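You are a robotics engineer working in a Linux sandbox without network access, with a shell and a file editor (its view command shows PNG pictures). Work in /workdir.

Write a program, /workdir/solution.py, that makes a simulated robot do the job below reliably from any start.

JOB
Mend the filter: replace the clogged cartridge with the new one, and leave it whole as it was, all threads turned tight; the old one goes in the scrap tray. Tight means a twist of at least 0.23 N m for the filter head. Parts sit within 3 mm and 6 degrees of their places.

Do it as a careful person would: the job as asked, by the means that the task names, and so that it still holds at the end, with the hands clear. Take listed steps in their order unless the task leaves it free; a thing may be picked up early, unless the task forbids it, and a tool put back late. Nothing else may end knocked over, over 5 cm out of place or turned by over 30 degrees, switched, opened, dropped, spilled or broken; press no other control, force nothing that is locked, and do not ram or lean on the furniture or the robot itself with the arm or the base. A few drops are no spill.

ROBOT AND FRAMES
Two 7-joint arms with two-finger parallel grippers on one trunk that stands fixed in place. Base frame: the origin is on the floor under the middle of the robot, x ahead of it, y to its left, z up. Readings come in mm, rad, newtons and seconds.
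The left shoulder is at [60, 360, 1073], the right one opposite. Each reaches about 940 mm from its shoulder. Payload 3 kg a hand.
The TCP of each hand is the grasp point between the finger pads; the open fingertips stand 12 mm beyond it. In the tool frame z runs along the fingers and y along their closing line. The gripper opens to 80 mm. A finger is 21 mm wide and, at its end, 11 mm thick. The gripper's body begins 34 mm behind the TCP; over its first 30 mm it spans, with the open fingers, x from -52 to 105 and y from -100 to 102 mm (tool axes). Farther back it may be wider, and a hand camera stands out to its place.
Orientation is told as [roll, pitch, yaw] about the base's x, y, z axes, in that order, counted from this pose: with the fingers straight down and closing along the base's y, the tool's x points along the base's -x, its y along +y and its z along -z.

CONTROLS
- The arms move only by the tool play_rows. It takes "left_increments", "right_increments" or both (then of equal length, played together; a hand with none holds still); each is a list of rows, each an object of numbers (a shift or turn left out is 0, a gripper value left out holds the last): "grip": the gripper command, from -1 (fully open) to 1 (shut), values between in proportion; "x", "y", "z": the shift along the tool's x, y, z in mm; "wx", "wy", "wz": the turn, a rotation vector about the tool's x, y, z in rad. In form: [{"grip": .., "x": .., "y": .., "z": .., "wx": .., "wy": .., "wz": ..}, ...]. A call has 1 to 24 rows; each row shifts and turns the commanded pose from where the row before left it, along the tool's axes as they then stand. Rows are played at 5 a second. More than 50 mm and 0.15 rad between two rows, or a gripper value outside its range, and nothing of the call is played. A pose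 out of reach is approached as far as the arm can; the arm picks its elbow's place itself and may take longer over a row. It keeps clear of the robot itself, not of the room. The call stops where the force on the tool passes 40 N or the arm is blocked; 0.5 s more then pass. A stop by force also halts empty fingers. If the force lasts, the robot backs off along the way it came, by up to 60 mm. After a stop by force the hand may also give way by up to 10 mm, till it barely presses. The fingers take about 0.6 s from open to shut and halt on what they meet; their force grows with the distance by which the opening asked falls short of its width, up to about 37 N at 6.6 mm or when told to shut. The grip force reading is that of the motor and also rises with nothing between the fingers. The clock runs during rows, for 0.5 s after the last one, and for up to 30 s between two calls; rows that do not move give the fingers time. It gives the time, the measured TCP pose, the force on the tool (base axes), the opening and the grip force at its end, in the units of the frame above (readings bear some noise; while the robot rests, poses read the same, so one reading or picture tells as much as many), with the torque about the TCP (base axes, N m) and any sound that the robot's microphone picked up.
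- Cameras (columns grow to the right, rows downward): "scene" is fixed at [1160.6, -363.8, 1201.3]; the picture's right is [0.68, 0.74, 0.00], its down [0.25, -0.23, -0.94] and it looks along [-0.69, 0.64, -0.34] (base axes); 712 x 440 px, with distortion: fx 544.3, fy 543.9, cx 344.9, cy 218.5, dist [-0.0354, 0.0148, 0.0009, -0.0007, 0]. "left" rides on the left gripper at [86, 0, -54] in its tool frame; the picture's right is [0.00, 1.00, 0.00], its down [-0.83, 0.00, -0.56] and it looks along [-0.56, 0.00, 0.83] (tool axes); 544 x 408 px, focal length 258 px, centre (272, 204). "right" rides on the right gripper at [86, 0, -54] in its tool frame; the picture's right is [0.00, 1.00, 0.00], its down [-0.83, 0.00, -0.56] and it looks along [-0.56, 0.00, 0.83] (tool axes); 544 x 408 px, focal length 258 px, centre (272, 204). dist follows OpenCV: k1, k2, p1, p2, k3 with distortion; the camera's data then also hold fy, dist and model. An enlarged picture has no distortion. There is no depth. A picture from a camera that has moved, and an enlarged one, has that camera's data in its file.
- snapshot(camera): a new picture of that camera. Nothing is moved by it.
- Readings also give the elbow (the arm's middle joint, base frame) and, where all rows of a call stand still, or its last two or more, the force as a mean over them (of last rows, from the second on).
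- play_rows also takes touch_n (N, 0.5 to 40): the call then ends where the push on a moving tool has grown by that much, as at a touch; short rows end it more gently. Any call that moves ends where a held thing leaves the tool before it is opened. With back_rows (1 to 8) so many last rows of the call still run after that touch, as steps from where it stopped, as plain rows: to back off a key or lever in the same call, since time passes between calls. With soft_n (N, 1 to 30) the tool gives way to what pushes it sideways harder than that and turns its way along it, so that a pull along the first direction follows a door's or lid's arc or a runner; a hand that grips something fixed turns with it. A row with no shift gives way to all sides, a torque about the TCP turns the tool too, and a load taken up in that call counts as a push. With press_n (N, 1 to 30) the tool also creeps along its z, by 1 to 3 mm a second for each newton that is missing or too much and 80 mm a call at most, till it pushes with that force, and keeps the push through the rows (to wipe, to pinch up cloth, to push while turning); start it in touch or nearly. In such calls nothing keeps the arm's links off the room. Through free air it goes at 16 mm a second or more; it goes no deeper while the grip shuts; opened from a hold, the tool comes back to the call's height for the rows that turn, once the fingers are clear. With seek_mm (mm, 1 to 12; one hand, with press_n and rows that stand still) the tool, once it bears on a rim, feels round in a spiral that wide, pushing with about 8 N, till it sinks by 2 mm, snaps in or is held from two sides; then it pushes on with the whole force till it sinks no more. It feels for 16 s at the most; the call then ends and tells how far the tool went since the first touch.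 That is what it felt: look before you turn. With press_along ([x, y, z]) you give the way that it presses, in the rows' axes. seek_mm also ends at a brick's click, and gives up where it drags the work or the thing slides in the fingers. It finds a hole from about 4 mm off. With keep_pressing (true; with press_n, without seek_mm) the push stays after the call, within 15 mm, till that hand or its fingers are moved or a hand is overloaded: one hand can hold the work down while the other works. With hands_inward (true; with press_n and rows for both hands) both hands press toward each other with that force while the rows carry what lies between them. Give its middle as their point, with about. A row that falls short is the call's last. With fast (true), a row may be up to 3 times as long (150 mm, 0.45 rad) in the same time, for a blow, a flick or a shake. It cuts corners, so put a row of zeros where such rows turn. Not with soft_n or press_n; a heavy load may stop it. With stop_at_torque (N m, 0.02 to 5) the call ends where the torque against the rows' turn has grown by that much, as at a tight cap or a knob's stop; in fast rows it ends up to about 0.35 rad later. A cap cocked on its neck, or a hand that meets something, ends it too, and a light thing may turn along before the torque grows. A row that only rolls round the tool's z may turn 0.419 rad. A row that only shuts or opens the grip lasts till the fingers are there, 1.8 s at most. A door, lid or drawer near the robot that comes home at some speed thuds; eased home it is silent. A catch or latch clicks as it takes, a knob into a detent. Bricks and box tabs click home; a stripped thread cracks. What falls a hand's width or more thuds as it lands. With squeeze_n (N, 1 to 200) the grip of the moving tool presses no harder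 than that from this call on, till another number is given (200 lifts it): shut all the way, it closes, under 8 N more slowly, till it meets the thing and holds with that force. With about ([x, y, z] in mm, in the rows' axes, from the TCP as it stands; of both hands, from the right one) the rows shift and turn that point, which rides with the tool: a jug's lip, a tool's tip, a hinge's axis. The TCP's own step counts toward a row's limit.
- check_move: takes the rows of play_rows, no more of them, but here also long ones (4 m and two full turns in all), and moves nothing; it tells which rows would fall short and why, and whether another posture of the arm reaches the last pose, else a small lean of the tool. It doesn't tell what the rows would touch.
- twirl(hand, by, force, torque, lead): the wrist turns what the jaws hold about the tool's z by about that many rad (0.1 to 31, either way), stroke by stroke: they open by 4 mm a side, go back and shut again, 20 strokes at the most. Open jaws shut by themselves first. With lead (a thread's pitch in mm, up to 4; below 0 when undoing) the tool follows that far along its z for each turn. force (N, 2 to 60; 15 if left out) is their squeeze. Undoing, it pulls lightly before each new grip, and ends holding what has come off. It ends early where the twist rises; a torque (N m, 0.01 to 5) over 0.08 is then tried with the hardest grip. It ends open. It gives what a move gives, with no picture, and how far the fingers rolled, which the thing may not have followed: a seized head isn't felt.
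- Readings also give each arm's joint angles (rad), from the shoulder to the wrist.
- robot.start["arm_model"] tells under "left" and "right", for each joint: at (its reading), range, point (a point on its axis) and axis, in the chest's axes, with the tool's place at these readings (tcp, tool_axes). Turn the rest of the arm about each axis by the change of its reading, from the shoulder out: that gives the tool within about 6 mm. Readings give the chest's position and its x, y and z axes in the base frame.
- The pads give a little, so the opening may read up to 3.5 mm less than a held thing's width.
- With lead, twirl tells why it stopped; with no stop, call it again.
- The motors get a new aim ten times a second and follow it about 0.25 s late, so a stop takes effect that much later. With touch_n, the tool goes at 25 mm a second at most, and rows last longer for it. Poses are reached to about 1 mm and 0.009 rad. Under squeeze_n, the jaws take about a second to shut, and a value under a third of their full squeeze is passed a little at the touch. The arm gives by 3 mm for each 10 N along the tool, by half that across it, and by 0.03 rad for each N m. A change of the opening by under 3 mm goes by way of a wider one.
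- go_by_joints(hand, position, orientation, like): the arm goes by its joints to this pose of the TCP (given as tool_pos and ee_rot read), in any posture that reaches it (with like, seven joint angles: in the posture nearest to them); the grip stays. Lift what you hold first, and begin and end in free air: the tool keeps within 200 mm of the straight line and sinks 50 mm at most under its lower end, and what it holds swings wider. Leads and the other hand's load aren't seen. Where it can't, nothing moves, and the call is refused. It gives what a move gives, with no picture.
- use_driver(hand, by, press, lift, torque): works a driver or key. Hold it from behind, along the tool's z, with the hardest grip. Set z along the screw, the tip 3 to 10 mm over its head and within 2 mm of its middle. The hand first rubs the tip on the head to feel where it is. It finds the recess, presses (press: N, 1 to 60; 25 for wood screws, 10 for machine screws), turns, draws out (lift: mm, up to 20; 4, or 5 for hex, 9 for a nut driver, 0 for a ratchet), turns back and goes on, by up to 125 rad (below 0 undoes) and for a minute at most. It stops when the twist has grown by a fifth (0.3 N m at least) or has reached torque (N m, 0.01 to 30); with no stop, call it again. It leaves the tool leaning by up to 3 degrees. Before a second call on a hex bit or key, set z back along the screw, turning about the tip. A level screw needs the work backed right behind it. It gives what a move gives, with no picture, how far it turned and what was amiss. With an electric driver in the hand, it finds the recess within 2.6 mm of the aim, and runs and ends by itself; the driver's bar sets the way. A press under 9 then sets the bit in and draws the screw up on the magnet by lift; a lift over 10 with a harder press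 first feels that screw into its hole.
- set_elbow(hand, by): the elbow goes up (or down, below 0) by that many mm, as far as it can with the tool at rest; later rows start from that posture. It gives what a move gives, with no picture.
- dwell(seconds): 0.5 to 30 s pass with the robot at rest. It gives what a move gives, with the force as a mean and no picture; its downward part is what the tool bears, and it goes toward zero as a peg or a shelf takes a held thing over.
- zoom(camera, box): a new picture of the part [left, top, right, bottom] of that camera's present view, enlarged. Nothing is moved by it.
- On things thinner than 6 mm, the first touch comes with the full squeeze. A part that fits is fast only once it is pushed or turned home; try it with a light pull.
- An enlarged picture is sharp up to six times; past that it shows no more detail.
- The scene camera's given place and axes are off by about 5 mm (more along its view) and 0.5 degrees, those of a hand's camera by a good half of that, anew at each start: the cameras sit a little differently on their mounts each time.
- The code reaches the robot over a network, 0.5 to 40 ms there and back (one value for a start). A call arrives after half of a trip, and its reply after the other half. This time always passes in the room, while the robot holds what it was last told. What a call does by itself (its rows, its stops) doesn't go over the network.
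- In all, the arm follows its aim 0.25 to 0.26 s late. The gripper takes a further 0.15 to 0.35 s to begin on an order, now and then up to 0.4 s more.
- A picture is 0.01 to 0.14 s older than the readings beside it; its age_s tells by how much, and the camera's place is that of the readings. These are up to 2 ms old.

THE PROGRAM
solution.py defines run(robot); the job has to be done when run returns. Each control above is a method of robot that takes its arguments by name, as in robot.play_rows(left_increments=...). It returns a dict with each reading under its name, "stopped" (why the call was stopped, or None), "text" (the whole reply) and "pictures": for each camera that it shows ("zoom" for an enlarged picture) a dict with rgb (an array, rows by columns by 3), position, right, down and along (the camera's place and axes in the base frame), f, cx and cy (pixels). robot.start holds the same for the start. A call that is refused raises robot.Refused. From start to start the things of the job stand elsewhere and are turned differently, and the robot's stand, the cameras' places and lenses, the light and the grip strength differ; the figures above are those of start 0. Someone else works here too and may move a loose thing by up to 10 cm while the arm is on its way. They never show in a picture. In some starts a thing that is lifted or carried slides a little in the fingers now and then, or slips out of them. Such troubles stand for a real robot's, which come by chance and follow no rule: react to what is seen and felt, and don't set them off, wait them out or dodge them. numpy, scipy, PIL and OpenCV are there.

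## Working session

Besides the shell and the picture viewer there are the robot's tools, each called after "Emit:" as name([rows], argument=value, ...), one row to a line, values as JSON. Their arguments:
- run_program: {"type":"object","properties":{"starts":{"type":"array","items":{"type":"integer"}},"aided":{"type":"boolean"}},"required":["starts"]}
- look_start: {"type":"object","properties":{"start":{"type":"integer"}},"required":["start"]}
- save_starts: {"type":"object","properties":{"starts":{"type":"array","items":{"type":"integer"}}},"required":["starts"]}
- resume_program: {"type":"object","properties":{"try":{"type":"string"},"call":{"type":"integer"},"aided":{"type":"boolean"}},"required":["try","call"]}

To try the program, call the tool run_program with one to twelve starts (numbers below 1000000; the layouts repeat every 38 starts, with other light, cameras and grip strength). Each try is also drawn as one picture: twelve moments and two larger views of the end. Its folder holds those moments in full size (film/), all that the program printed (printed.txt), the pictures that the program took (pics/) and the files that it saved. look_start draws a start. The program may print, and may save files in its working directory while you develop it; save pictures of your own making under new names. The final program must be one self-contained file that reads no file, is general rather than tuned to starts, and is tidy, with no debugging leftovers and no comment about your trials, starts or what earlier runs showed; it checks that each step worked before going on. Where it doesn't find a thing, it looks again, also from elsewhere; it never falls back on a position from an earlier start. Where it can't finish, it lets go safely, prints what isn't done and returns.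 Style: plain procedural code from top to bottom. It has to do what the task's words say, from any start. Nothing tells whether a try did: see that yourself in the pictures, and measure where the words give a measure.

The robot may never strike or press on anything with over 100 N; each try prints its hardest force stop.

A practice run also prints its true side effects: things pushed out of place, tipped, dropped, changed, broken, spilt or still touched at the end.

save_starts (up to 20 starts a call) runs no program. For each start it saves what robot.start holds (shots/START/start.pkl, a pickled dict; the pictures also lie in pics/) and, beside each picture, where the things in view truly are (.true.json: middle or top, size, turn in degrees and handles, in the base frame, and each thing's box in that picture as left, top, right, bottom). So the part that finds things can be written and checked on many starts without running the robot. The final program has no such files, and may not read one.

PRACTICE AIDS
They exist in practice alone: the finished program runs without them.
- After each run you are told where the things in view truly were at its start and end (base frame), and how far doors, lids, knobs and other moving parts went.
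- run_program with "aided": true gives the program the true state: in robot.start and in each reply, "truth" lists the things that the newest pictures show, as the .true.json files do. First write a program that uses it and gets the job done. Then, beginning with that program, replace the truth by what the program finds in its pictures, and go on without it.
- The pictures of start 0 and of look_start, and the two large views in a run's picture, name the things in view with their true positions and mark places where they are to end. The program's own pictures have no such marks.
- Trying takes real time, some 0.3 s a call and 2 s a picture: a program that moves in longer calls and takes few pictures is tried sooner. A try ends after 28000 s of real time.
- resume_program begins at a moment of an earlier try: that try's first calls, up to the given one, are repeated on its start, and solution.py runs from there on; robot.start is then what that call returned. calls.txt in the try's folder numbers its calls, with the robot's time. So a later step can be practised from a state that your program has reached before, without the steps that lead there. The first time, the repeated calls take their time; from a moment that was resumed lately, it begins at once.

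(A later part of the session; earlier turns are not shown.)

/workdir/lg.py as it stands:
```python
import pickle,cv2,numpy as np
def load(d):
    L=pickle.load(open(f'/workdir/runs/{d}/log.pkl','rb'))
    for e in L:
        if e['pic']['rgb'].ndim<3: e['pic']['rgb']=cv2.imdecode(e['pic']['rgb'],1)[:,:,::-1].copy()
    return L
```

Emit:
run_program(starts=[172,234,235,236,237,238,239,240], aided=true)

```text
start 172: the program ran to its end; ended at 723 s after 379 calls; force stops 0; side effects: none; picture: runs/051_start172/film.png
truly, at the start (base frame, mm): filter bowl middle [789.0, 53.0, 819.0], turned -71.0 degrees; new cartridge middle [743.0, 198.0, 830.0], turned 39.0 degrees; filter head middle [789.0, 53.0, 879.0], turned -71.0 degrees; tray top [652.0, 1.0, 784.0], turned -167.0 degrees; scrap tray middle [652.0, 1.0, 792.0], turned -167.0 degrees
truly, at the end (base frame, mm): filter bowl middle [789.0, 54.0, 819.0], turned -71.0 degrees; new cartridge middle [789.0, 53.0, 835.0], turned -14.0 degrees; filter head middle [789.0, 54.0, 879.0], turned -70.0 degrees; clogged cartridge middle [651.0, 0.0, 834.0], turned -22.0 degrees; tray top [652.0, 1.0, 784.0], turned -167.0 degrees
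truly, parts that move: right upper drawer slides from 0 (shut) to 410 (open) mm: 0 at the start, 0 to 0 on the way, 0 at the end; counter cupboard door turns from 0 (shut) to 105 (open) degrees: 0 at the start, 0 to 0 on the way, 0 at the end
Trouble: a part slipped out of the fingers

start 234: the program ran to its end; ended at 743 s after 403 calls; force stops 0; side effects: none; picture: runs/051_start234/film.png
truly, at the start (base frame, mm): filter bowl middle [598.0, 243.0, 819.0], turned -131.0 degrees; new cartridge middle [686.0, 254.0, 830.0], turned 106.0 degrees; filter head middle [598.0, 243.0, 879.0], turned -131.0 degrees; tray top [643.0, 61.0, 784.0], turned 106.0 degrees; scrap tray middle [643.0, 61.0, 792.0], turned 106.0 degrees; lid middle [880.0, 450.0, 828.0], turned -90.0 degrees
truly, at the end (base frame, mm): filter bowl middle [600.0, 241.0, 819.0], turned -129.0 degrees; filter head middle [600.0, 241.0, 879.0], turned -130.0 degrees; clogged cartridge middle [643.0, 61.0, 834.0], turned -134.0 degrees; tray top [643.0, 61.0, 784.0], turned 106.0 degrees
truly, parts that move: right upper drawer slides from 0 (shut) to 410 (open) mm: 0 at the start, 0 to 0 on the way, 0 at the end; counter cupboard door turns from 0 (shut) to 105 (open) degrees: 0 at the start, 0 to 0 on the way, 0 at the end

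start 235: the program ran to its end; ended at 742 s after 381 calls; force stops 1, the hardest at 40 N; side effects: none; picture: runs/051_start235/film.png
truly, at the start (base frame, mm): filter bowl middle [749.0, 219.0, 819.0], turned -117.0 degrees; new cartridge middle [704.0, 111.0, 830.0], turned -28.0 degrees; filter head middle [749.0, 219.0, 879.0], turned -117.0 degrees; tray top [760.0, -65.0, 784.0], turned 0.0 degrees; scrap tray middle [760.0, -65.0, 792.0], turned 0.0 degrees
truly, at the end (base frame, mm): filter bowl middle [752.0, 219.0, 819.0], turned -115.0 degrees; new cartridge middle [751.0, 219.0, 835.0], turned -29.0 degrees; filter head middle [752.0, 219.0, 879.0], turned -116.0 degrees; clogged cartridge middle [760.0, -67.0, 834.0], turned -113.0 degrees; tray top [760.0, -65.0, 784.0], turned 0.0 degrees
truly, parts that move: right upper drawer slides from 0 (shut) to 410 (open) mm: 0 at the start, 0 to 0 on the way, 0 at the end; counter cupboard door turns from 0 (shut) to 105 (open) degrees: 0 at the start, 0 to 0 on the way, 0 at the end
Trouble: stopped in row 1 (left hand): the force on the tool passed its limit at 40 N (the readings are from after the stop); the commanded pose is now the measured one

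start 236: the program ran to its end; ended at 685 s after 350 calls; force stops 0; side effects: none; picture: runs/051_start236/film.png
truly, at the start (base frame, mm): filter bowl middle [608.0, 208.0, 819.0], turned -125.0 degrees; new cartridge middle [609.0, 49.0, 830.0], turned 85.0 degrees; filter head middle [608.0, 208.0, 879.0], turned -125.0 degrees; tray top [660.0, -65.0, 784.0], turned 0.0 degrees; scrap tray middle [660.0, -65.0, 792.0], turned 0.0 degrees
truly, at the end (base frame, mm): filter bowl middle [608.0, 207.0, 819.0], turned -125.0 degrees; filter head middle [608.0, 207.0, 879.0], turned -125.0 degrees; clogged cartridge middle [659.0, -66.0, 834.0], turned -178.0 degrees; tray top [660.0, -65.0, 784.0], turned 0.0 degrees
truly, parts that move: right upper drawer slides from 0 (shut) to 410 (open) mm: 0 at the start, 0 to 0 on the way, 0 at the end; counter cupboard door turns from 0 (shut) to 105 (open) degrees: 0 at the start, 0 to 0 on the way, 0 at the end

start 237: the program ran to its end; ended at 1388 s after 717 calls; force stops 0; side effects: none; picture: runs/051_start237/film.png
truly, at the start (base frame, mm): filter bowl middle [755.0, 152.0, 819.0], turned -156.0 degrees; new cartridge middle [903.0, 124.0, 830.0], turned -109.0 degrees; filter head middle [755.0, 152.0, 879.0], turned -156.0 degrees; tray top [760.0, -115.0, 784.0], turned 0.0 degrees; scrap tray middle [760.0, -115.0, 792.0], turned 0.0 degrees
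truly, at the end (base frame, mm): filter bowl middle [755.0, 152.0, 819.0], turned -157.0 degrees; filter head middle [755.0, 152.0, 879.0], turned -157.0 degrees; clogged cartridge middle [757.0, -116.0, 834.0], turned -155.0 degrees; tray top [760.0, -115.0, 784.0], turned 0.0 degrees
truly, parts that move: right upper drawer slides from 0 (shut) to 410 (open) mm: 0 at the start, 0 to 0 on the way, 0 at the end; counter cupboard door turns from 0 (shut) to 105 (open) degrees: 0 at the start, 0 to 0 on the way, 0 at the end
Trouble: the filter head isn't felt where it was seen
Trouble: the bowl isn't where it was
Trouble: the bowl isn't where it was
Trouble: the bowl isn't where it was
Trouble: a part slipped out of the fingers

start 238: the program ran to its end; ended at 738 s after 381 calls; force stops 0; side effects: none; picture: runs/051_start238/film.png
truly, at the start (base frame, mm): filter bowl middle [725.0, 3.0, 819.0], turned -137.0 degrees; new cartridge middle [867.0, 11.0, 830.0], turned 103.0 degrees; filter head middle [725.0, 3.0, 879.0], turned -137.0 degrees; tray top [760.0, -215.0, 784.0], turned 0.0 degrees; scrap tray middle [760.0, -215.0, 792.0], turned 0.0 degrees
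truly, at the end (base frame, mm): filter bowl middle [726.0, 4.0, 819.0], turned -133.0 degrees; filter head middle [726.0, 4.0, 879.0], turned -137.0 degrees; clogged cartridge middle [759.0, -215.0, 834.0], turned -132.0 degrees; tray top [760.0, -215.0, 784.0], turned 0.0 degrees
truly, parts that move: right upper drawer slides from 0 (shut) to 410 (open) mm: 0 at the start, 0 to 0 on the way, 0 at the end; counter cupboard door turns from 0 (shut) to 105 (open) degrees: 0 at the start, 0 to 0 on the way, 0 at the end

start 239: the program ran to its end; ended at 736 s after 393 calls; force stops 0; side effects: none; picture: runs/051_start239/film.png
truly, at the start (base frame, mm): filter bowl middle [844.0, 235.0, 819.0], turned -53.0 degrees; new cartridge middle [907.0, 47.0, 830.0], turned 56.0 degrees; filter head middle [844.0, 235.0, 879.0], turned -53.0 degrees; tray top [759.0, 67.0, 784.0], turned -178.0 degrees; scrap tray middle [759.0, 67.0, 792.0], turned -178.0 degrees
truly, at the end (base frame, mm): filter bowl middle [844.0, 235.0, 819.0], turned -59.0 degrees; new cartridge middle [845.0, 236.0, 835.0], turned 60.0 degrees; filter head middle [844.0, 235.0, 879.0], turned -53.0 degrees; clogged cartridge middle [758.0, 66.0, 834.0], turned -66.0 degrees; tray top [759.0, 67.0, 784.0], turned -178.0 degrees
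truly, parts that move: right upper drawer slides from 0 (shut) to 410 (open) mm: 0 at the start, 0 to 0 on the way, 0 at the end; counter cupboard door turns from 0 (shut) to 105 (open) degrees: 0 at the start, 0 to 0 on the way, 0 at the end
Trouble: a part slipped out of the fingers

start 240: the program ran to its end; ended at 733 s after 394 calls; force stops 0; side effects: none; picture: runs/051_start240/film.png
truly, at the start (base frame, mm): filter bowl middle [609.0, 274.0, 819.0], turned -93.0 degrees; new cartridge middle [742.0, 325.0, 830.0], turned 116.0 degrees; filter head middle [609.0, 274.0, 879.0], turned -93.0 degrees; tray top [744.0, 139.0, 784.0], turned 63.0 degrees
truly, at the end (base frame, mm): filter bowl middle [610.0, 274.0, 819.0], turned -91.0 degrees; filter head middle [610.0, 274.0, 879.0], turned -93.0 degrees; clogged cartridge middle [743.0, 139.0, 834.0], turned -89.0 degrees; tray top [744.0, 139.0, 784.0], turned 63.0 degrees
truly, parts that move: right upper drawer slides from 0 (shut) to 410 (open) mm: 0 at the start, 0 to 0 on the way, 0 at the end; counter cupboard door turns from 0 (shut) to 105 (open) degrees: 0 at the start, 0 to 0 on the way, 0 at the end
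```

```bash
cd /workdir && grep -B8 -A4 "!! " runs/051_start235/out.txt | cut -c1-240; t=$(grep -m1 "!! " runs/051_start235/out.txt | awk '{print $1}'); awk -v a=$t '$1>=a-9 && $1<=a+3' runs/051_start235/verbose.txt | sed -E 's/ e\[[^]]*\] q7 [-0-9.]+//g' | cut -c1-300; echo; sed -n '18,125p' runs/051_start237/out.txt | cut -c1-190
```

```text
 357.7   route to [681.2  31.6 873.9] n 14 z [11, 20, 20, 97, 97] 
 364.5   slide #30 new [681.   30.9 932. ] err [ 0.  -1.1  0. ] tilt 0/0 True True [ 0.9  0.5 -0. ] [-0.1  0.7  0.1] 
 364.5   locate #[30] bowl [681.6  32.5 818.7] err [-0.4  1.5 -0.3] tilt 0/0 [0.58] 
 376.2   release l [681.1  34.  874. ] yaw -1.18 lean 0.01 w 40.7 ['new [681.1  33.4 834.8]']
 380.4   locate #[31] new [680.9  33.9 834.7] err [ 0.9 -0.1 -0.3] tilt 0/0 [1.0] 
 380.4   locate #[31] bowl [679.9  34.7 818.7] err [-0.1  1.7 -0.3] tilt 0/0 [0.61] 
 380.4  shift head on_the_bowl
 387.7   locate #[32] head [792.9 168.  835.7] err [ 0.9 -0.1 -0.3] dyaw -0.6 tilt 0/0 [0.88] 
 397.4   !! seize Trouble('stopped in row 1 (left hand): the force on the tool passed its limit at 40 N (the readings are from after the stop); the commanded pose is now the measured one')
 397.4  AT l [793.  168.8 839. ] yaw -2.04 lean 0.00 w 25.1 #34 bowl [680.0, 33.0, 819.0] y-116.0 t0 | new [680.0, 34.0, 835.0] y-28.0 t0 | head [793.0, 168.0, 814.0] y-117.0 t0 | tray [760.0, -65.0, 792.0] y0.0 t0 | old [760.0, -67.0, 834.
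 397.4  let_go 
 402.4  look_over 
 405.9   locate #[36] head [792.3 167.2 835.7] err [-0.7 -0.8 -0.3] dyaw -1.2 tilt 0/0 [0.75] 
389.7 left 1 {}  | l [792.9, 166.8, 909.5] -2.03 F[-0.04, 0.05, 0.05] M[0.01, 0.02, -0.02] w40.0 
391.2 left 5 {'x': 1.04, 'y': -0.48, 'z': 31.5}  | l [793.0, 168.0, 877.5] -2.039 F[0.24, 0.02, -0.43] M[-0.01, 0.0, -0.01] w40.0 
393.4 left 8 {'x': -0.04, 'y': -0.14, 'z': 29.5} {'touch_n': 6} | l [793.2, 168.0, 848.5] -2.03 F[0.22, -0.32, -0.16] M[0.0, 0.02, -0.01] w40.0 
394.5 left 3 {'x': -0.17, 'y': -0.25, 'z': 0.5}  | l [793.2, 168.2, 847.8] -2.039 F[0.28, 0.1, -0.29] M[0.0, 0.0, 0.02] w40.0 
396.6 left 12 {'x': -0.33, 'y': -0.19, 'z': 18.8} {'touch_n': 4} | l [792.1, 167.7, 838.2] -2.039 F[-0.4, -0.4, 0.1] M[0.01, 0.0, 0.01] w39.8 stopped in row 8 (left hand): the force on the tool changed by as much as was asked; the c
397.4 left 1 {'grip': 1.0}  | l [793.0, 168.8, 839.0] -2.037 F[-1.02, 0.42, 1.96] M[0.02, -0.01, 0.0] w25.1 stopped in row 1 (left hand): the force on the tool passed its limit at 40 N (the readings
398.3 left 1 {'grip': -0.08}  | l [792.6, 168.6, 838.3] -2.037 F[-0.04, -0.16, 0.11] M[-0.01, 0.0, -0.01] w42.7 

 126.2   locate #[16] filter [680.8  41.2 900.7] err [-1.2  0.2 -0.3] dyaw -1.6 tilt 0/0 [0.82] 
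 135.9   locate #[18] filter [680.8  41.5 900.7] err [-1.2  0.5 -0.3] dyaw -1.9 tilt 0/0 [0.83] 
 145.0  clamp r [677.8  41.6 824. ] yaw -0.00 lean 1.43 w 54.7 elbows 470 
 145.0  undo_thread 
 260.2  undo_thread l [680.4  41.4 928.9] yaw 0.31 lean 0.00 w 24.0 turned 175 
 266.7  route to [719.  138.6 838. ] n 28 z [120, 120, 120, 17, 26, 26, 26, 19, 17, 17] 
 277.4  slide #20 head [722.5 140.2 851.4] err [1.5 1.3 0.4] dyaw 0.2 tilt 0/1 True True [-1.1 -0.3 -0.6] [ 0.  -0.1  0.1] 
 280.8  release l [718.6 138.5 838.6] yaw -2.75 lean 0.02 w 24.0 ['head [722.  139.9 836.3]']
 284.7  locate #[21] head [718.3 139.2 835.7] err [-1.8  0.2 -0.3] dyaw -1.0 tilt 0/0 [0.87] 
 284.7  shift old in_the_tray
 305.4   locate #[22] old [682.4  41.  834.7] err [ 0.4 -0.  -0.3] tilt 0/0 [1.0] 
 315.5   seize old r [682.3  41.5 874.9] yaw 0.39 lean 0.01 w 41.2 dz 1.2 
 315.5   route to [ 756.2 -114.1  873.9] n 15 z [98, 98, 20, 46, 46] 
 325.7   slide #25 old [ 756.9 -114.1  880.2] err [-0.1 -0.1  0.2] tilt 0/0 True True [0.4 0.1 0.6] [ 0.   4.2 -0.2] 
 325.7   locate #[25] tray [ 756.6 -116.9  792.2] err [-3.4 -1.9  0.2] dyaw 0.0 tilt 0/0 [0.59] 
 332.4   release r [ 756.9 -115.6  873.8] yaw 0.39 lean 0.01 w 41.2 ['old [ 756.9 -115.8  833.6]']
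 336.5   locate #[26] old [ 757.1 -116.   833.7] err [ 0.1 -0.  -0.3] tilt 0/0 [1.0] 
 336.5  shift new in_the_bowl
 347.6   locate #[27] new [902.3 123.5 829.7] err [-0.7 -0.5 -0.3] tilt 0/0 [1.0] 
 359.3   seize new l [903.1 124.5 868.1] yaw -0.39 lean 0.51 w 40.6 dz -0.6 
 359.3   route to [681.1  41.2 873.1] n 19 z [11, 11, 11, 11, 16, 97, 97] [5s]
 370.7   slide #30 new [679.6  40.9 932.5] err [-0.4  0.9 -0.5] tilt 0/0 True True [ 0.2 -0.1  0.5] [-0.3  1.8  0.2] 
 370.7   locate #[30] bowl [679.1  42.4 818.7] err [-3.9  0.4 -0.3] tilt 0/0 [0.38, 0.37] 
 384.0   release l [683.4  41.6 873.5] yaw -0.40 lean 0.51 w 40.6 ['new [683.1  41.8 835.1]']
 388.3   locate #[31] new [683.   41.3 834.7] err [-0.  -0.7 -0.3] tilt 0/0 [1.0] 
 388.3   locate #[31] bowl [678.6  42.4 818.7] err [-4.4  0.4 -0.3] tilt 0/0 <<<< [0.66] 
 388.3  shift head on_the_bowl
 396.5   locate #[32] head [717.7 138.2 835.7] err [-2.3 -0.8 -0.3] dyaw -0.4 tilt 0/0 [0.8] 
 406.5   !! seize Trouble("the filter head isn't felt where it was seen")
 406.5  AT l [718.1 138.5 828.2] yaw 0.38 lean 0.00 w 40.1 #34 bowl [683.0, 42.0, 819.0] y-157.0 t0 | new [683.0, 42.0, 835.0] y-109.0 t0 | head [767.0, 51.0, 814.0] y-152.0 t0 | tray [760.0
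 406.5  let_go 
 411.9  look_over 
 414.0   locate #[36] head NOT FOUND [0.0] 
 417.4   locate #[36, 37] head NOT FOUND [0.0, 0.45, 0.32, 0.66, 0.46, 0.33, 0.68, 0.44, 0.31, 0.66, 0.46, 0.33, 0.68, 0.19, 0.39, 0.15, 0.14, 0.14, 0.14, 0.09, 0.14, 0.24, 0.23, 0.14, 0.15,
 440.9   locate #[38] head NOT FOUND [0.0] 
 444.4   locate #[38, 39] head [766.2  52.5 835.7] err [-0.8  1.5 -0.3] dyaw -1.6 tilt 0/0 [0.0, 0.5, 0.62, 0.83, 0.49, 0.63, 0.83, 0.5, 0.62, 0.83, 0.38, 0.25, 0.25, 0.32, 0.31, 0.32, 0.19,
 464.2   locate #[40] tray [ 756.3 -116.6  792.2] err [-3.7 -1.6  0.2] dyaw 0.1 tilt 0/0 [0.94] 
 471.0   locate #[41] new [681.3  41.2 834.7] err [-1.7 -0.8 -0.3] tilt 0/0 [1.0] 
 472.4   locate #[42] bowl [680.5  41.  818.7] err [-2.5 -1.  -0.3] tilt 0/0 [0.46] 
 479.2   locate #[43] old [ 755.8 -116.1  833.7] err [-1.2 -0.1 -0.3] tilt 0/0 [1.0] 
 479.2  shift head on_the_bowl
 479.2   choose_way head NONE 
 491.5   locate #[44] head [766.   51.3 835.7] err [-1.   0.3 -0.3] dyaw -1.4 tilt 0/0 [0.86] 
 503.8   seize head l [765.9  51.4 838.1] yaw -2.68 lean 0.00 w 24.3 dz 0.1 
 503.8   route to [772.4 100.  838. ] n 5 z [16, 17] 
 506.6   slide #47 head [772.4  99.8 851.6] err [-0.6 -0.1  0.6] dyaw 0.0 tilt 0/0 True True [-0.2  0.3  0.6] [ 0.2  0.1 -0.2] 
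 512.2   release l [772.4  99.6 838.2] yaw -2.74 lean 0.01 w 24.3 ['head [772.5  99.6 835.9]']
 516.2   locate #[48] head [772.4  99.9 835.7] err [-0.6 -0.1 -0.3] dyaw -0.8 tilt 0/0 [0.87] 
 516.2  shift head on_the_bowl
 523.5   locate #[49] head [771.5  98.4 835.7] err [-1.5 -1.6 -0.3] dyaw -0.5 tilt 0/0 [0.59] 
 534.0   seize head l [771.4  98.9 840.4] yaw 0.39 lean 0.25 w 24.0 dz 2.4 
 534.0   route to [680.5  40.8 911. ] n 23 z [-56, -56, -25, -20, 19, 19, 46, 46] 
 543.3   slide #52 head [681.3  41.1 955.4] err [-0.7  3.1  3.4] dyaw -0.5 tilt 0/4 <<<< True True [-1.7 -0.9  0.8] [0.2 0.4 0.5] 
 543.3   locate #[52] bowl NOT FOUND [0.23, 0.21] 
 543.3   !! shift Trouble("the bowl isn't where it was")
 543.3  AT l [681.3  41.  957.7] yaw -1.86 lean 0.25 w 23.7 #54 bowl [683.0, 42.0, 819.0] y-157.0 t0 | new [683.0, 42.0, 835.0] y-109.0 t0 | head [682.0, 38.0, 929.0] y74.0 t4 | tray [760.0,
 543.3  let_go 
 543.3   route to [752.5 120.1 838. ] n 25 z [119, 119, 92, 92, 47, 20, 17, 17, 17] 
 552.9   slide #57 head [748.6 118.8 853.4] err [-2.5 -3.2  4.4] dyaw -0.2 tilt 0/5 <<<< True True [2.2 1.2 0. ] [-0.1  0.5 -0.1] SLID
 557.0   release l [755.5 120.7 843.8] yaw 0.79 lean 0.25 w 23.7 ['head [753.  119.9 842. ]']
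 561.0   locate #[58] head [753.6 123.6 835.7] err [-1.4 -0.4 -0.3] dyaw -0.6 tilt 0/0 [0.9] 
 564.5  look_over 
 567.5   locate #[59] head [752.9 123.  835.7] err [-2.1 -1.  -0.3] dyaw 0.3 tilt 0/0 [0.81] 
 574.3   locate #[60] tray [ 756.3 -116.5  792.2] err [-3.7 -1.5  0.2] dyaw 0.1 tilt 0/0 [0.94] 
 581.1   locate #[61] new [681.1  41.2 834.7] err [-1.9 -0.8 -0.3] tilt 0/0 [1.0] 
 582.4   locate #[62] bowl [680.7  41.1 818.7] err [-2.3 -0.9 -0.3] tilt 0/0 [0.42] 
 589.2   locate #[63] old [ 756.2 -116.   833.7] err [-0.8 -0.  -0.3] tilt 0/0 [1.0] 
 589.2  shift head on_the_bowl
 599.6   locate #[64] head [753.5 123.3 835.7] err [-1.5 -0.7 -0.3] dyaw -0.4 tilt 0/0 [0.87] 
 613.0   seize head l [753.8 123.4 840.1] yaw 0.78 lean 0.25 w 24.0 dz 2.1 
 613.0   route to [680.7  40.8 911. ] n 25 z [-56, -56, -56, -48, -25, 19, 19, 46, 46] 
 622.1   slide #67 head [680.3  39.8 952.7] err [-1.7 -0.1  1.7] dyaw -0.4 tilt 0/2 True True [-1.8 -0.9  1.5] [0.5 0.6 0.6] SLID
 622.1   locate #[67] bowl NOT FOUND [0.22, 0.2] 
 622.1   !! shift Trouble("the bowl isn't where it was")
 622.1  AT l [681.5  40.6 956.9] yaw -1.86 lean 0.25 w 24.0 #69 bowl [683.0, 42.0, 819.0] y-157.0 t0 | new [683.0, 42.0, 835.0] y-109.0 t0 | head [682.0, 40.0, 928.0] y74.0 t2 | tray [760.0,
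 622.1  let_go 
 622.1   route to [751.  119.8 839.9] n 25 z [119, 119, 93, 93, 45, 18, 17, 17, 17] 
 632.3   slide #72 head [752.7 118.7 852.3] err [ 2.7 -2.4  3.3] dyaw -0.3 tilt 0/6 <<<< True True [2.  1.2 0.8] [-0.3  0.6 -0. ] 
 636.4   release l [751.1 120.7 845.9] yaw 0.79 lean 0.24 w 23.8 ['head [752.5 120.9 841.7]']
 640.8   locate #[73] head [746.2 125.  835.7] err [-0.8 -1.  -0.3] dyaw -0.3 tilt 0/0 [0.89] 
 644.3  look_over 
 647.2   locate #[74] head [744.6 125.1 835.7] err [-2.4 -0.9 -0.3] dyaw -1.5 tilt 0/0 [0.88] 
 653.9   locate #[75] tray [ 756.4 -116.5  792.2] err [-3.6 -1.5  0.2] dyaw 0.1 tilt 0/0 [0.96] 
 660.7   locate #[76] new [681.2  41.5 834.7] err [-1.8 -0.5 -0.3] tilt 0/0 [1.0] 
 662.0   locate #[77] bowl [679.9  41.3 818.7] err [-3.1 -0.7 -0.3] tilt 0/0 [0.42] 
 668.8   locate #[78] old [ 757.  -115.8  833.7] err [ 0.   0.2 -0.3] tilt 0/0 [1.0] 
 668.8  shift head on_the_bowl
 679.1   locate #[79] head [746.4 124.9 835.7] err [-0.7 -1.1 -0.3] dyaw -0.9 tilt 0/0 [0.86] 
 689.1   seize head l [746.8 125.5 840.2] yaw 0.77 lean 0.25 w 23.8 dz 2.2 
 689.1   route to [679.7  40.6 911. ] n 25 z [-56, -56, -56, -48, -25, 19, 19, 46, 46] 
 698.1   slide #82 head [679.5  42.8 955.7] err [0.5 1.7 1.7] dyaw -0.8 tilt 0/0 True True [-2.  -1.  -0.5] [ 0.5 -0.4  0.3] 
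 698.1   locate #[82] bowl NOT FOUND [0.23, 0.21] 
 698.1   !! shift Trouble("the bowl isn't where it was")
 698.1  AT l [679.3  42.1 958. ] yaw -1.86 lean 0.24 w 23.8 #84 bowl [683.0, 42.0, 819.0] y-157.0 t0 | new [683.0, 42.0, 835.0] y-109.0 t0 | head [679.0, 41.0, 931.0] y74.0 t0 | tray [760.0,
 698.1  let_go 
 698.1   route to [753.  120.5 838. ] n 25 z [119, 119, 92, 92, 47, 20, 17, 17, 17] 
 708.1   slide #87 head [753.  119.8 852.8] err [-1.  -1.3  2.8] dyaw 0.1 tilt 0/0 True True [1.4 1.  0.5] [-0.4  0.4 -0. ] 
 711.6   release l [753.9 119.5 840.7] yaw 0.79 lean 0.24 w 23.8 ['head [753.4 119.  838.4]']
 715.8   locate #[88] head [752.1 119.6 835.7] err [-0.9 -0.4 -0.3] dyaw 0.2 tilt 0/0 [0.89] 
 719.3  look_over 
 722.2   locate #[89] head [750.6 119.2 835.7] err [-2.4 -0.8 -0.3] dyaw -1.2 tilt 0/0 [0.79] 
 729.2   locate #[90] tray [ 756.5 -116.6  792.2] err [-3.5 -1.6  0.2] dyaw 0.2 tilt 0/0 [0.96] 
 736.0   locate #[91] new [681.1  41.4 834.7] err [-1.9 -0.6 -0.3] tilt 0/0 [1.0] 
 737.3   locate #[92] bowl [680.2  41.  818.7] err [-2.8 -1.  -0.3] tilt 0/0 [0.44] 
 744.1   locate #[93] old [ 755.9 -116.1  833.7] err [-1.1 -0.1 -0.3] tilt 0/0 [1.0] 
 744.1  shift head on_the_bowl
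 747.7   reachable NO left [(array([750.6, 119.2, 838. ]), np.float64(0.76), np.float64(0.5)), (array([680.2,  41. , 911. ]), np.float64(-1.87), np.float64(0.5))] 
 754.8   locate #[94] head [752.4 119.1 835.7] err [-0.6 -1.  -0.3] dyaw -0.7 tilt 0/0 [0.87] 
```

```bash
cd /workdir && cat t_show.py | head -40; python3 t_show.py runs/051_start237 bowl 52 53 42 30; sed -n '125,175p' runs/051_start237/out.txt | cut -c1-170
```

```text
import sys, numpy as np, cv2
from PIL import Image
import lg, final as F
L=lg.load(sys.argv[1]); look=sys.argv[2]; rows=[]
for n in map(int,sys.argv[3:]):
    e=L[n]; v=F.prepare(e['pic'],e['camera']); m=F.colour_mask(v,look)
    rows.append(np.vstack([e['pic']['rgb'],np.repeat((m*255).astype(np.uint8)[...,None],3,2)]))
Image.fromarray(np.hstack(rows)).save('v/a.png')
 754.8   locate #[94] head [752.4 119.1 835.7] err [-0.6 -1.  -0.3] dyaw -0.7 tilt 0/0 [0.87] 
 764.8   seize head l [752.4 119.2 840.3] yaw 0.78 lean 0.25 w 23.9 dz 2.3 
 764.8   route to [680.2  40.9 911. ] n 25 z [-56, -56, -56, -52, -25, 19, 19, 46, 46] 
 774.1   slide #97 head [680.   43.2 954.2] err [1.  1.1 2.2] dyaw -0.7 tilt 0/0 True True [-1.7 -1.5 -0.4] [ 0.4 -0.2  0.3] 
 774.1   locate #[97] bowl NOT FOUND [0.21, 0.2] 
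 786.7   release l [681.9  40.5 918.1] yaw -1.87 lean 0.25 w 23.9 ['head [681.9  40.6 915.8]']
 790.8   locate #[99] head [681.   41.3 908. ] err [-2.   0.3 -1. ] dyaw 0.1 tilt 0/0 [0.8] 
 790.8  clamp head
 806.8   locate #[100] head [681.3  40.5 907.2] err [-1.7 -0.3 -1.8] dyaw -0.6 tilt 0/0 [0.81] 
 816.0   locate #[102] head [681.1  40.  907.7] err [-1.8 -0.8 -1.3] dyaw -1.1 tilt 1/0 [0.77] 
 825.2  clamp r [677.8  41.  823.6] yaw 0.00 lean 1.43 w 54.7 elbows 459 
 825.2  undo_thread 
 835.0  undo_thread l [681.7  40.9 927.3] yaw 0.31 lean 0.00 w 22.6 turned -5 
 835.0  set_head_straight turned -4.7
 837.6  set_head_straight off -2.2 l [682.1  40.7 923.2] yaw 0.34 lean 0.00 w 22.6 wrist 1.59 turned -3.3 
 837.6  tighten_thread turned -3.3 z 920.9
 846.8   !! tighten_thread Slip('a part slipped out of the fingers')
 846.8  AT l [681.5  36.9 932.4] yaw 0.34 lean 0.01 w 0.0 #103 bowl [683.0, 40.0, 819.0] y-157.0 t0 | new [683.0, 39.0, 835.0] y-111.0 t0 | head [683.0, 39.0, 887.0] y-16
 846.8  let_go 
 857.5  look_over 
 869.2   locate #[105] head [681.6  38.9 907.1] err [-1.5 -1.2 -1.9] dyaw -1.1 tilt 0/0 [0.77] 
 876.0   locate #[106] tray [ 756.2 -116.5  792.2] err [-3.8 -1.5  0.2] dyaw 0.1 tilt 0/0 <<<< [0.95] 
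 877.3   locate #[107] old [ 756.3 -116.2  833.7] err [-0.7 -0.2 -0.3] tilt 0/0 [1.0] 
 877.3  clamp head
 893.8   locate #[108] head [682.7  39.4 906.9] err [-0.5 -0.7 -2.1] dyaw -0.5 tilt 1/0 [0.72] 
 905.3   locate #[110] head [682.8  39.5 906.8] err [-0.5 -0.6 -2.2] dyaw -0.4 tilt 1/0 [0.7] 
 917.8  clamp r [680.2  39.3 824.1] yaw 0.00 lean 1.43 w 54.8 elbows 411 
 917.8  tighten_thread turned -4.2 z 908.5
 934.9   seek l [682.9  37.7 910.8] yaw 0.35 lean 0.00 w 24.0 turned -2.5
1061.5   STOP stopped in row 21 (left hand): the torque grew by the amount asked; the commanded pose is now the measured one
1061.5   twist -1.54 True T -0.20 turned -0.5 z 901.2 
1072.0   nip_up True T 0.37 turned -10.8 
1072.0  tighten_thread True elbows 460 torque 0.37 z 901.3 turned -10.8 
1072.0  undo_thread 
1168.4  undo_thread l [683.2  38.5 927.3] yaw 0.32 lean 0.01 w 23.9 turned -5 
1168.4  set_head_straight turned -4.5
1172.2  set_head_straight off -2.2 l [683.4  39.2 911.4] yaw 0.34 lean 0.01 w 23.9 wrist 1.59 turned -3.4 
1172.2  tighten_thread turned -3.4 z 909.1
1189.3   seek l [684.9  39.8 911.1] yaw 0.38 lean 0.00 w 23.9 turned -1.0
1307.6   STOP stopped in row 17 (left hand): the torque grew by the amount asked; the commanded pose is now the measured one
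1307.6   twist -1.55 True T -0.21 turned 14.2 z 901.1 
1322.0   nip_up True T 0.42 turned -0.7 
1322.0  tighten_thread True elbows 441 torque 0.42 z 901.2 turned -0.7 
1322.0  release l [683.5  39.  903.5] yaw -2.76 lean 0.00 w 24.1 ['head [679.2  37.3 901.2]']
1332.6  shift filter back_home
1347.3   locate #[111] filter [681.4  38.8 900.7] err [-1.6 -0.2 -0.3] dyaw -0.6 tilt 0/0 [0.78] 
1358.7   seize filter l [682.2  39.2 903.8] yaw 0.39 lean 0.00 w 24.0 dz 0.8 
1358.7   route to [754.4 151.6 903. ] n 11 z [17, 17, 17, 17] 
1363.0   slide #114 filter [752.3 151.  917. ] err [-1.6 -0.9 -0. ] dyaw -0.3 tilt 0/0 True True [ 0.5  0.3 -0.5] [-0.1  0.3 -0. ] 
1366.2   release l [754.2 151.7 903.8] yaw 0.40 lean 0.01 w 24.0 ['filter [753.4 151.3 901.5]']
1370.4   locate #[115] filter [753.4 150.9 900.7] err [-1.6 -1.2 -0.3] dyaw -0.2 tilt 0/0 [0.8] Traceback (most recent call last):
  File "/workdir/t_show.py", line 4, in <module>
    L=lg.load(sys.argv[1]); look=sys.argv[2]; rows=[]
  File "/workdir/lg.py", line 3, in load
    L=pickle.load(open(f'/workdir/runs/{d}/log.pkl','rb'))
                  ~~~~^^^^^^^^^^^^^^^^^^^^^^^^^^^^^^^^^^^
FileNotFoundError: [Errno 2] No such file or directory: '/workdir/runs/runs/051_start237/log.pkl'
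```

View /workdir/v/a.png

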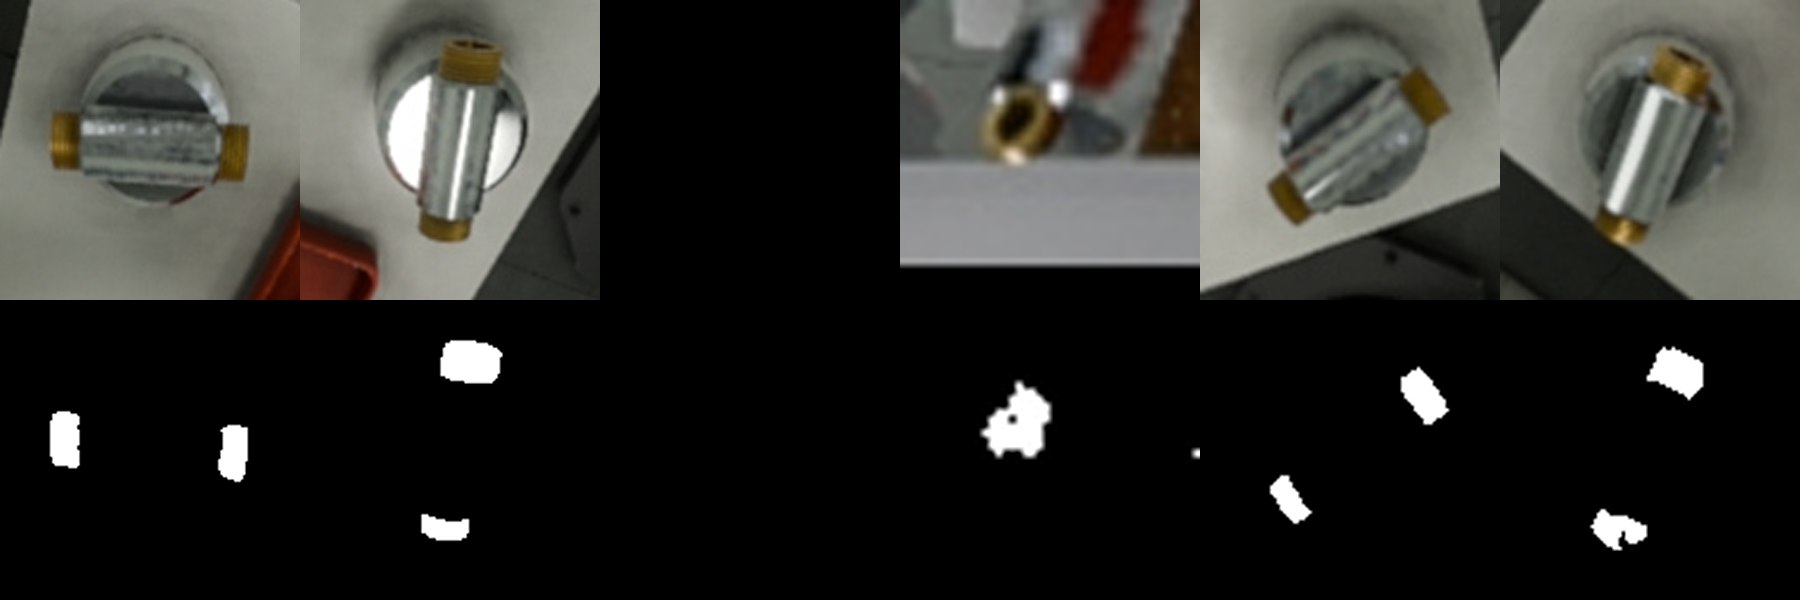

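```bash
cd /workdir && cat mk.sh && wc -l src/*.py && grep -n "^def " src/*.py | head -150
```

```text
#!/bin/bash
cd /workdir
cat src/head.py src/parts.py src/vis.py src/motion.py src/find.py src/plan.py src/work.py > final.py
if [ "$1" = final ]; then cp final.py solution.py; else cat final.py src/dev.py $1 > solution.py; fi
python3 -c "import solution" && wc -l final.py
  213 src/a_main.py
   79 src/a_motion.py
  117 src/dev.py
    2 src/edges.py
  285 src/find.py
   92 src/head.py
   30 src/hook_jam.py
    7 src/hook_yaw.py
  142 src/motion.py
   67 src/parts.py
  320 src/plan.py
  139 src/vis.py
  478 src/work.py
 1971 total
src/a_main.py:1:def sh(st,h):
src/a_main.py:5:def absorb(st,r):
src/a_main.py:10:def project(pic,P):
src/a_main.py:13:def look(st,hand,tag,P=None,half=60):
src/a_main.py:23:def cylinders(st,skip):
src/a_main.py:32:def hand_points(w):
src/a_main.py:38:def room(cyl,pts):
src/a_main.py:40:def best_yaw(st,hand,p,lean,w,skip,yaws=None):
src/a_main.py:46:def lean_for(st,hand,p):
src/a_main.py:49:def nearest(st,*ps): return min(SIDE,key=lambda h:max(np.linalg.norm((p-shoulder(st,h))[:2]) for p in ps))
src/a_main.py:50:def use(st,hand):
src/a_main.py:53:def carry(st,hand,to,R,below,radius,skip,tag):
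src/a_main.py:67:def set_down(st,hand,depth=25):
src/a_main.py:70:def take_pipe(st,hand,view=True):
src/a_main.py:87:def let_go(st,hand,w,up=70):
src/a_main.py:89:def take_cart(st,hand,k,*also):
src/a_main.py:102:def hold(st,A,b):
src/a_main.py:107:def unhold(st,A):
src/a_main.py:110:def regrip(st,B,axis,yaw,z):
src/a_main.py:112:def job(st):
src/a_main.py:204:def run(robot):
src/a_motion.py:11:def wrap(a): return (a + np.pi) % (2 * np.pi) - np.pi
src/a_motion.py:12:def turn(v): return Rotation.from_rotvec(v).as_matrix()
src/a_motion.py:13:def attitude(yaw, lean=0.0): return turn(yaw * UP) @ turn([0, -lean, 0]) @ FINGERS_DOWN
src/a_motion.py:14:def heading(R): return np.arctan2(-R[0, 1], R[1, 1])
src/a_motion.py:15:def at(xy, z): return np.array([xy[0], xy[1], z], float)
src/a_motion.py:16:def shoulder(st, hand): return np.array(st["robot"].start["arm_model"][hand]["point"][0]) + st["robot"].start["chest position"]
src/a_motion.py:17:def bearing(st, hand, p):
src/a_motion.py:20:def mid_yaw(st, hand, p): return bearing(st, hand, p) - 0.78 * SIDE[hand]
src/a_motion.py:21:def unwound(st, hand, p, yaw):
src/a_motion.py:24:def stretch(st, hand, p, R):
src/a_motion.py:29:def act(st, name, **kw):
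src/a_motion.py:36:def play(st, hand, rows, **kw): return act(st, "play_rows", **{hand + "_increments": rows}, **kw)
src/a_motion.py:37:def pose(st, hand):
src/a_motion.py:41:def line_rows(st, hand, p1, R1, step):
src/a_motion.py:51:def move(st, hand, p, R=None, step=40, **kw):
src/a_motion.py:59:def exact(st, hand, p, R, step=40):
src/a_motion.py:66:def jaws(st, hand, width):
src/a_motion.py:69:def travel(st, hand, p, R, level=975):
src/a_motion.py:76:def park(st, hand):
src/dev.py:8:def dprint(*a):
src/dev.py:11:def absorb(r):
src/dev.py:16:def err(name, p, R):
src/dev.py:24:def picture(st, camera):
src/dev.py:30:def traced(fname, after=None, before=None):
src/dev.py:47:def tool(st, h=None):
src/dev.py:51:def fit(*a, **k):
src/dev.py:54:def sighting(*a, **k):
src/dev.py:58:def notice_moves(st, views, names):
src/dev.py:72:def follow_slide(st, name, before, after):
src/dev.py:77:def release(st, by):
src/dev.py:88:def play(st, hand, rows, **o):
src/dev.py:100:def advance(st):
src/dev.py:110:def run(robot):
src/find.py:5:def picture(st, camera):
src/find.py:9:def look_from(st, p, height, swing):
src/find.py:20:def sample(st, view, image, points):
src/find.py:26:def nearest_hand(st, p, hands):
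src/find.py:30:def floor_under(st, name, p):
src/find.py:39:def body_side(st, views, name, p, R, tipped):
src/find.py:49:def sighting(st, views, name, span, as_a_hint=False):
src/find.py:85:def locate(st, views, name, span=130):
src/find.py:93:def in_sight(st):
src/find.py:99:def notice_moves(st, views, names):
src/find.py:116:def close_look(st, name):
src/find.py:132:def find(st, name):
src/find.py:160:def start_views(st):
src/find.py:164:def first_sight(st):
src/find.py:185:def feel_counter(st, hand):
src/find.py:201:def calibrate(st, hand):
src/find.py:228:def front_edge(st, view, p):
src/find.py:240:def side_end(st, hand):
src/find.py:250:def bare_places(st, views):
src/find.py:260:def survey(st):
src/head.py:34:def wrap(angle, period=2 * np.pi):
src/head.py:38:def turn(vector):
src/head.py:42:def at(place, z):
src/head.py:46:def level(angle):
src/head.py:50:def azimuth(vector):
src/head.py:54:def apart(a, b):
src/head.py:58:def tilt(R):
src/head.py:62:def upright(yaw):
src/head.py:66:def lying(yaw, roll=0.0, tipped=np.pi / 2):
src/head.py:71:def righted(R, left):
src/head.py:76:def attitude(yaw, lean=0.0):
src/head.py:81:def heading(R):
src/head.py:85:def rings(steps, count=40):
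src/head.py:90:def block(x, y, z, step):
src/hook_jam.py:2:def unscrew(st, name):
src/hook_yaw.py:3:def on_the_bowl(st, name):
src/motion.py:19:def pose(st, hand):
src/motion.py:24:def shoulder(st, hand):
src/motion.py:29:def easy_yaw(st, hand, p):
src/motion.py:34:def wrist_turn(st, hand, p, R):
src/motion.py:38:def wrist(st):
src/motion.py:42:def stretch(st, hand, p, R):
src/motion.py:49:def path(st, hand, start, corners, R, step, angle=0.14):
src/motion.py:61:def rows_along(poses):
src/motion.py:66:def in_hand(st):
src/motion.py:72:def play(st, hand, rows, **options):
src/motion.py:88:def move(st, hand, p, R, step=40, **options):
src/motion.py:92:def settle(st, hand, p, R, step=15):
src/motion.py:102:def rise(st, hand, by, step=15):
src/motion.py:107:def jaws(st, hand, opening):
src/motion.py:111:def fly(st, hand, p, R):
src/motion.py:122:def swing_to(st, hand, p, R, posture):
src/motion.py:128:def park(st):
src/motion.py:138:def use(st, hand):
src/plan.py:5:def hand_balls(opening):
src/plan.py:25:def placed(balls, p, R):
src/plan.py:30:def obstacles(st, skip):
src/plan.py:37:def gaps(moving, fixed):
src/plan.py:43:def room(moving, fixed):
src/plan.py:47:def clearance(places, fixed):
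src/plan.py:51:def from_the_ends(st, places):
src/plan.py:55:def inland(st, places):
src/plan.py:60:def standing(st, name):
src/plan.py:64:def contents(st, name):
src/plan.py:71:def capped(st):
src/plan.py:76:def binned(st):
src/plan.py:83:def strain(st, hand, p, R, opening, fixed):
src/plan.py:104:def clears_palm(name, q, Q):
src/plan.py:110:def ways_to_take(name, R):
src/plan.py:134:def best_goal(st, hand, tool, part, opening, goals, fixed):
src/plan.py:147:def reachable(st, hand, poses):
src/plan.py:155:def choose_way(st, name, goals, base):
src/plan.py:179:def route(st, p, R):
src/plan.py:220:def turners(st, p):
src/plan.py:237:def at_the_edge(st, name):
src/plan.py:246:def open_places(st, name):
src/plan.py:274:def out_of_the_way(st, name):
src/plan.py:286:def laid_ready(st, name):
src/plan.py:295:def in_the_tray(st, name):
src/plan.py:305:def in_the_bowl(st, name):
src/plan.py:310:def on_the_bowl(st, name):
src/plan.py:315:def back_home(st, name):
src/vis.py:5:def prepare(picture, name):
src/vis.py:20:def project(view, points, mount):
src/vis.py:27:def in_frame(view, pixels):
src/vis.py:31:def colour_mask(view, look, spare=0):
src/vis.py:38:def patchiness(view, sums, points, radius, mount):
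src/vis.py:52:def guesses(st, views, look, heights, attitudes, middle, span):
src/vis.py:70:def outline(view, look, shape, p, R, mount):
src/vis.py:91:def trace(view, mask, look, p, R, mount, reach):
src/vis.py:108:def fit(st, views, look, p, R, slack, calibrate=False):
src/work.py:5:def note_hold(st, parts):
src/work.py:12:def seize(st, name, p, R, opening, width):
src/work.py:38:def release(st, by):
src/work.py:46:def hover(st, name, q, Q):
src/work.py:57:def seen_in_hand(st, view, name):
```

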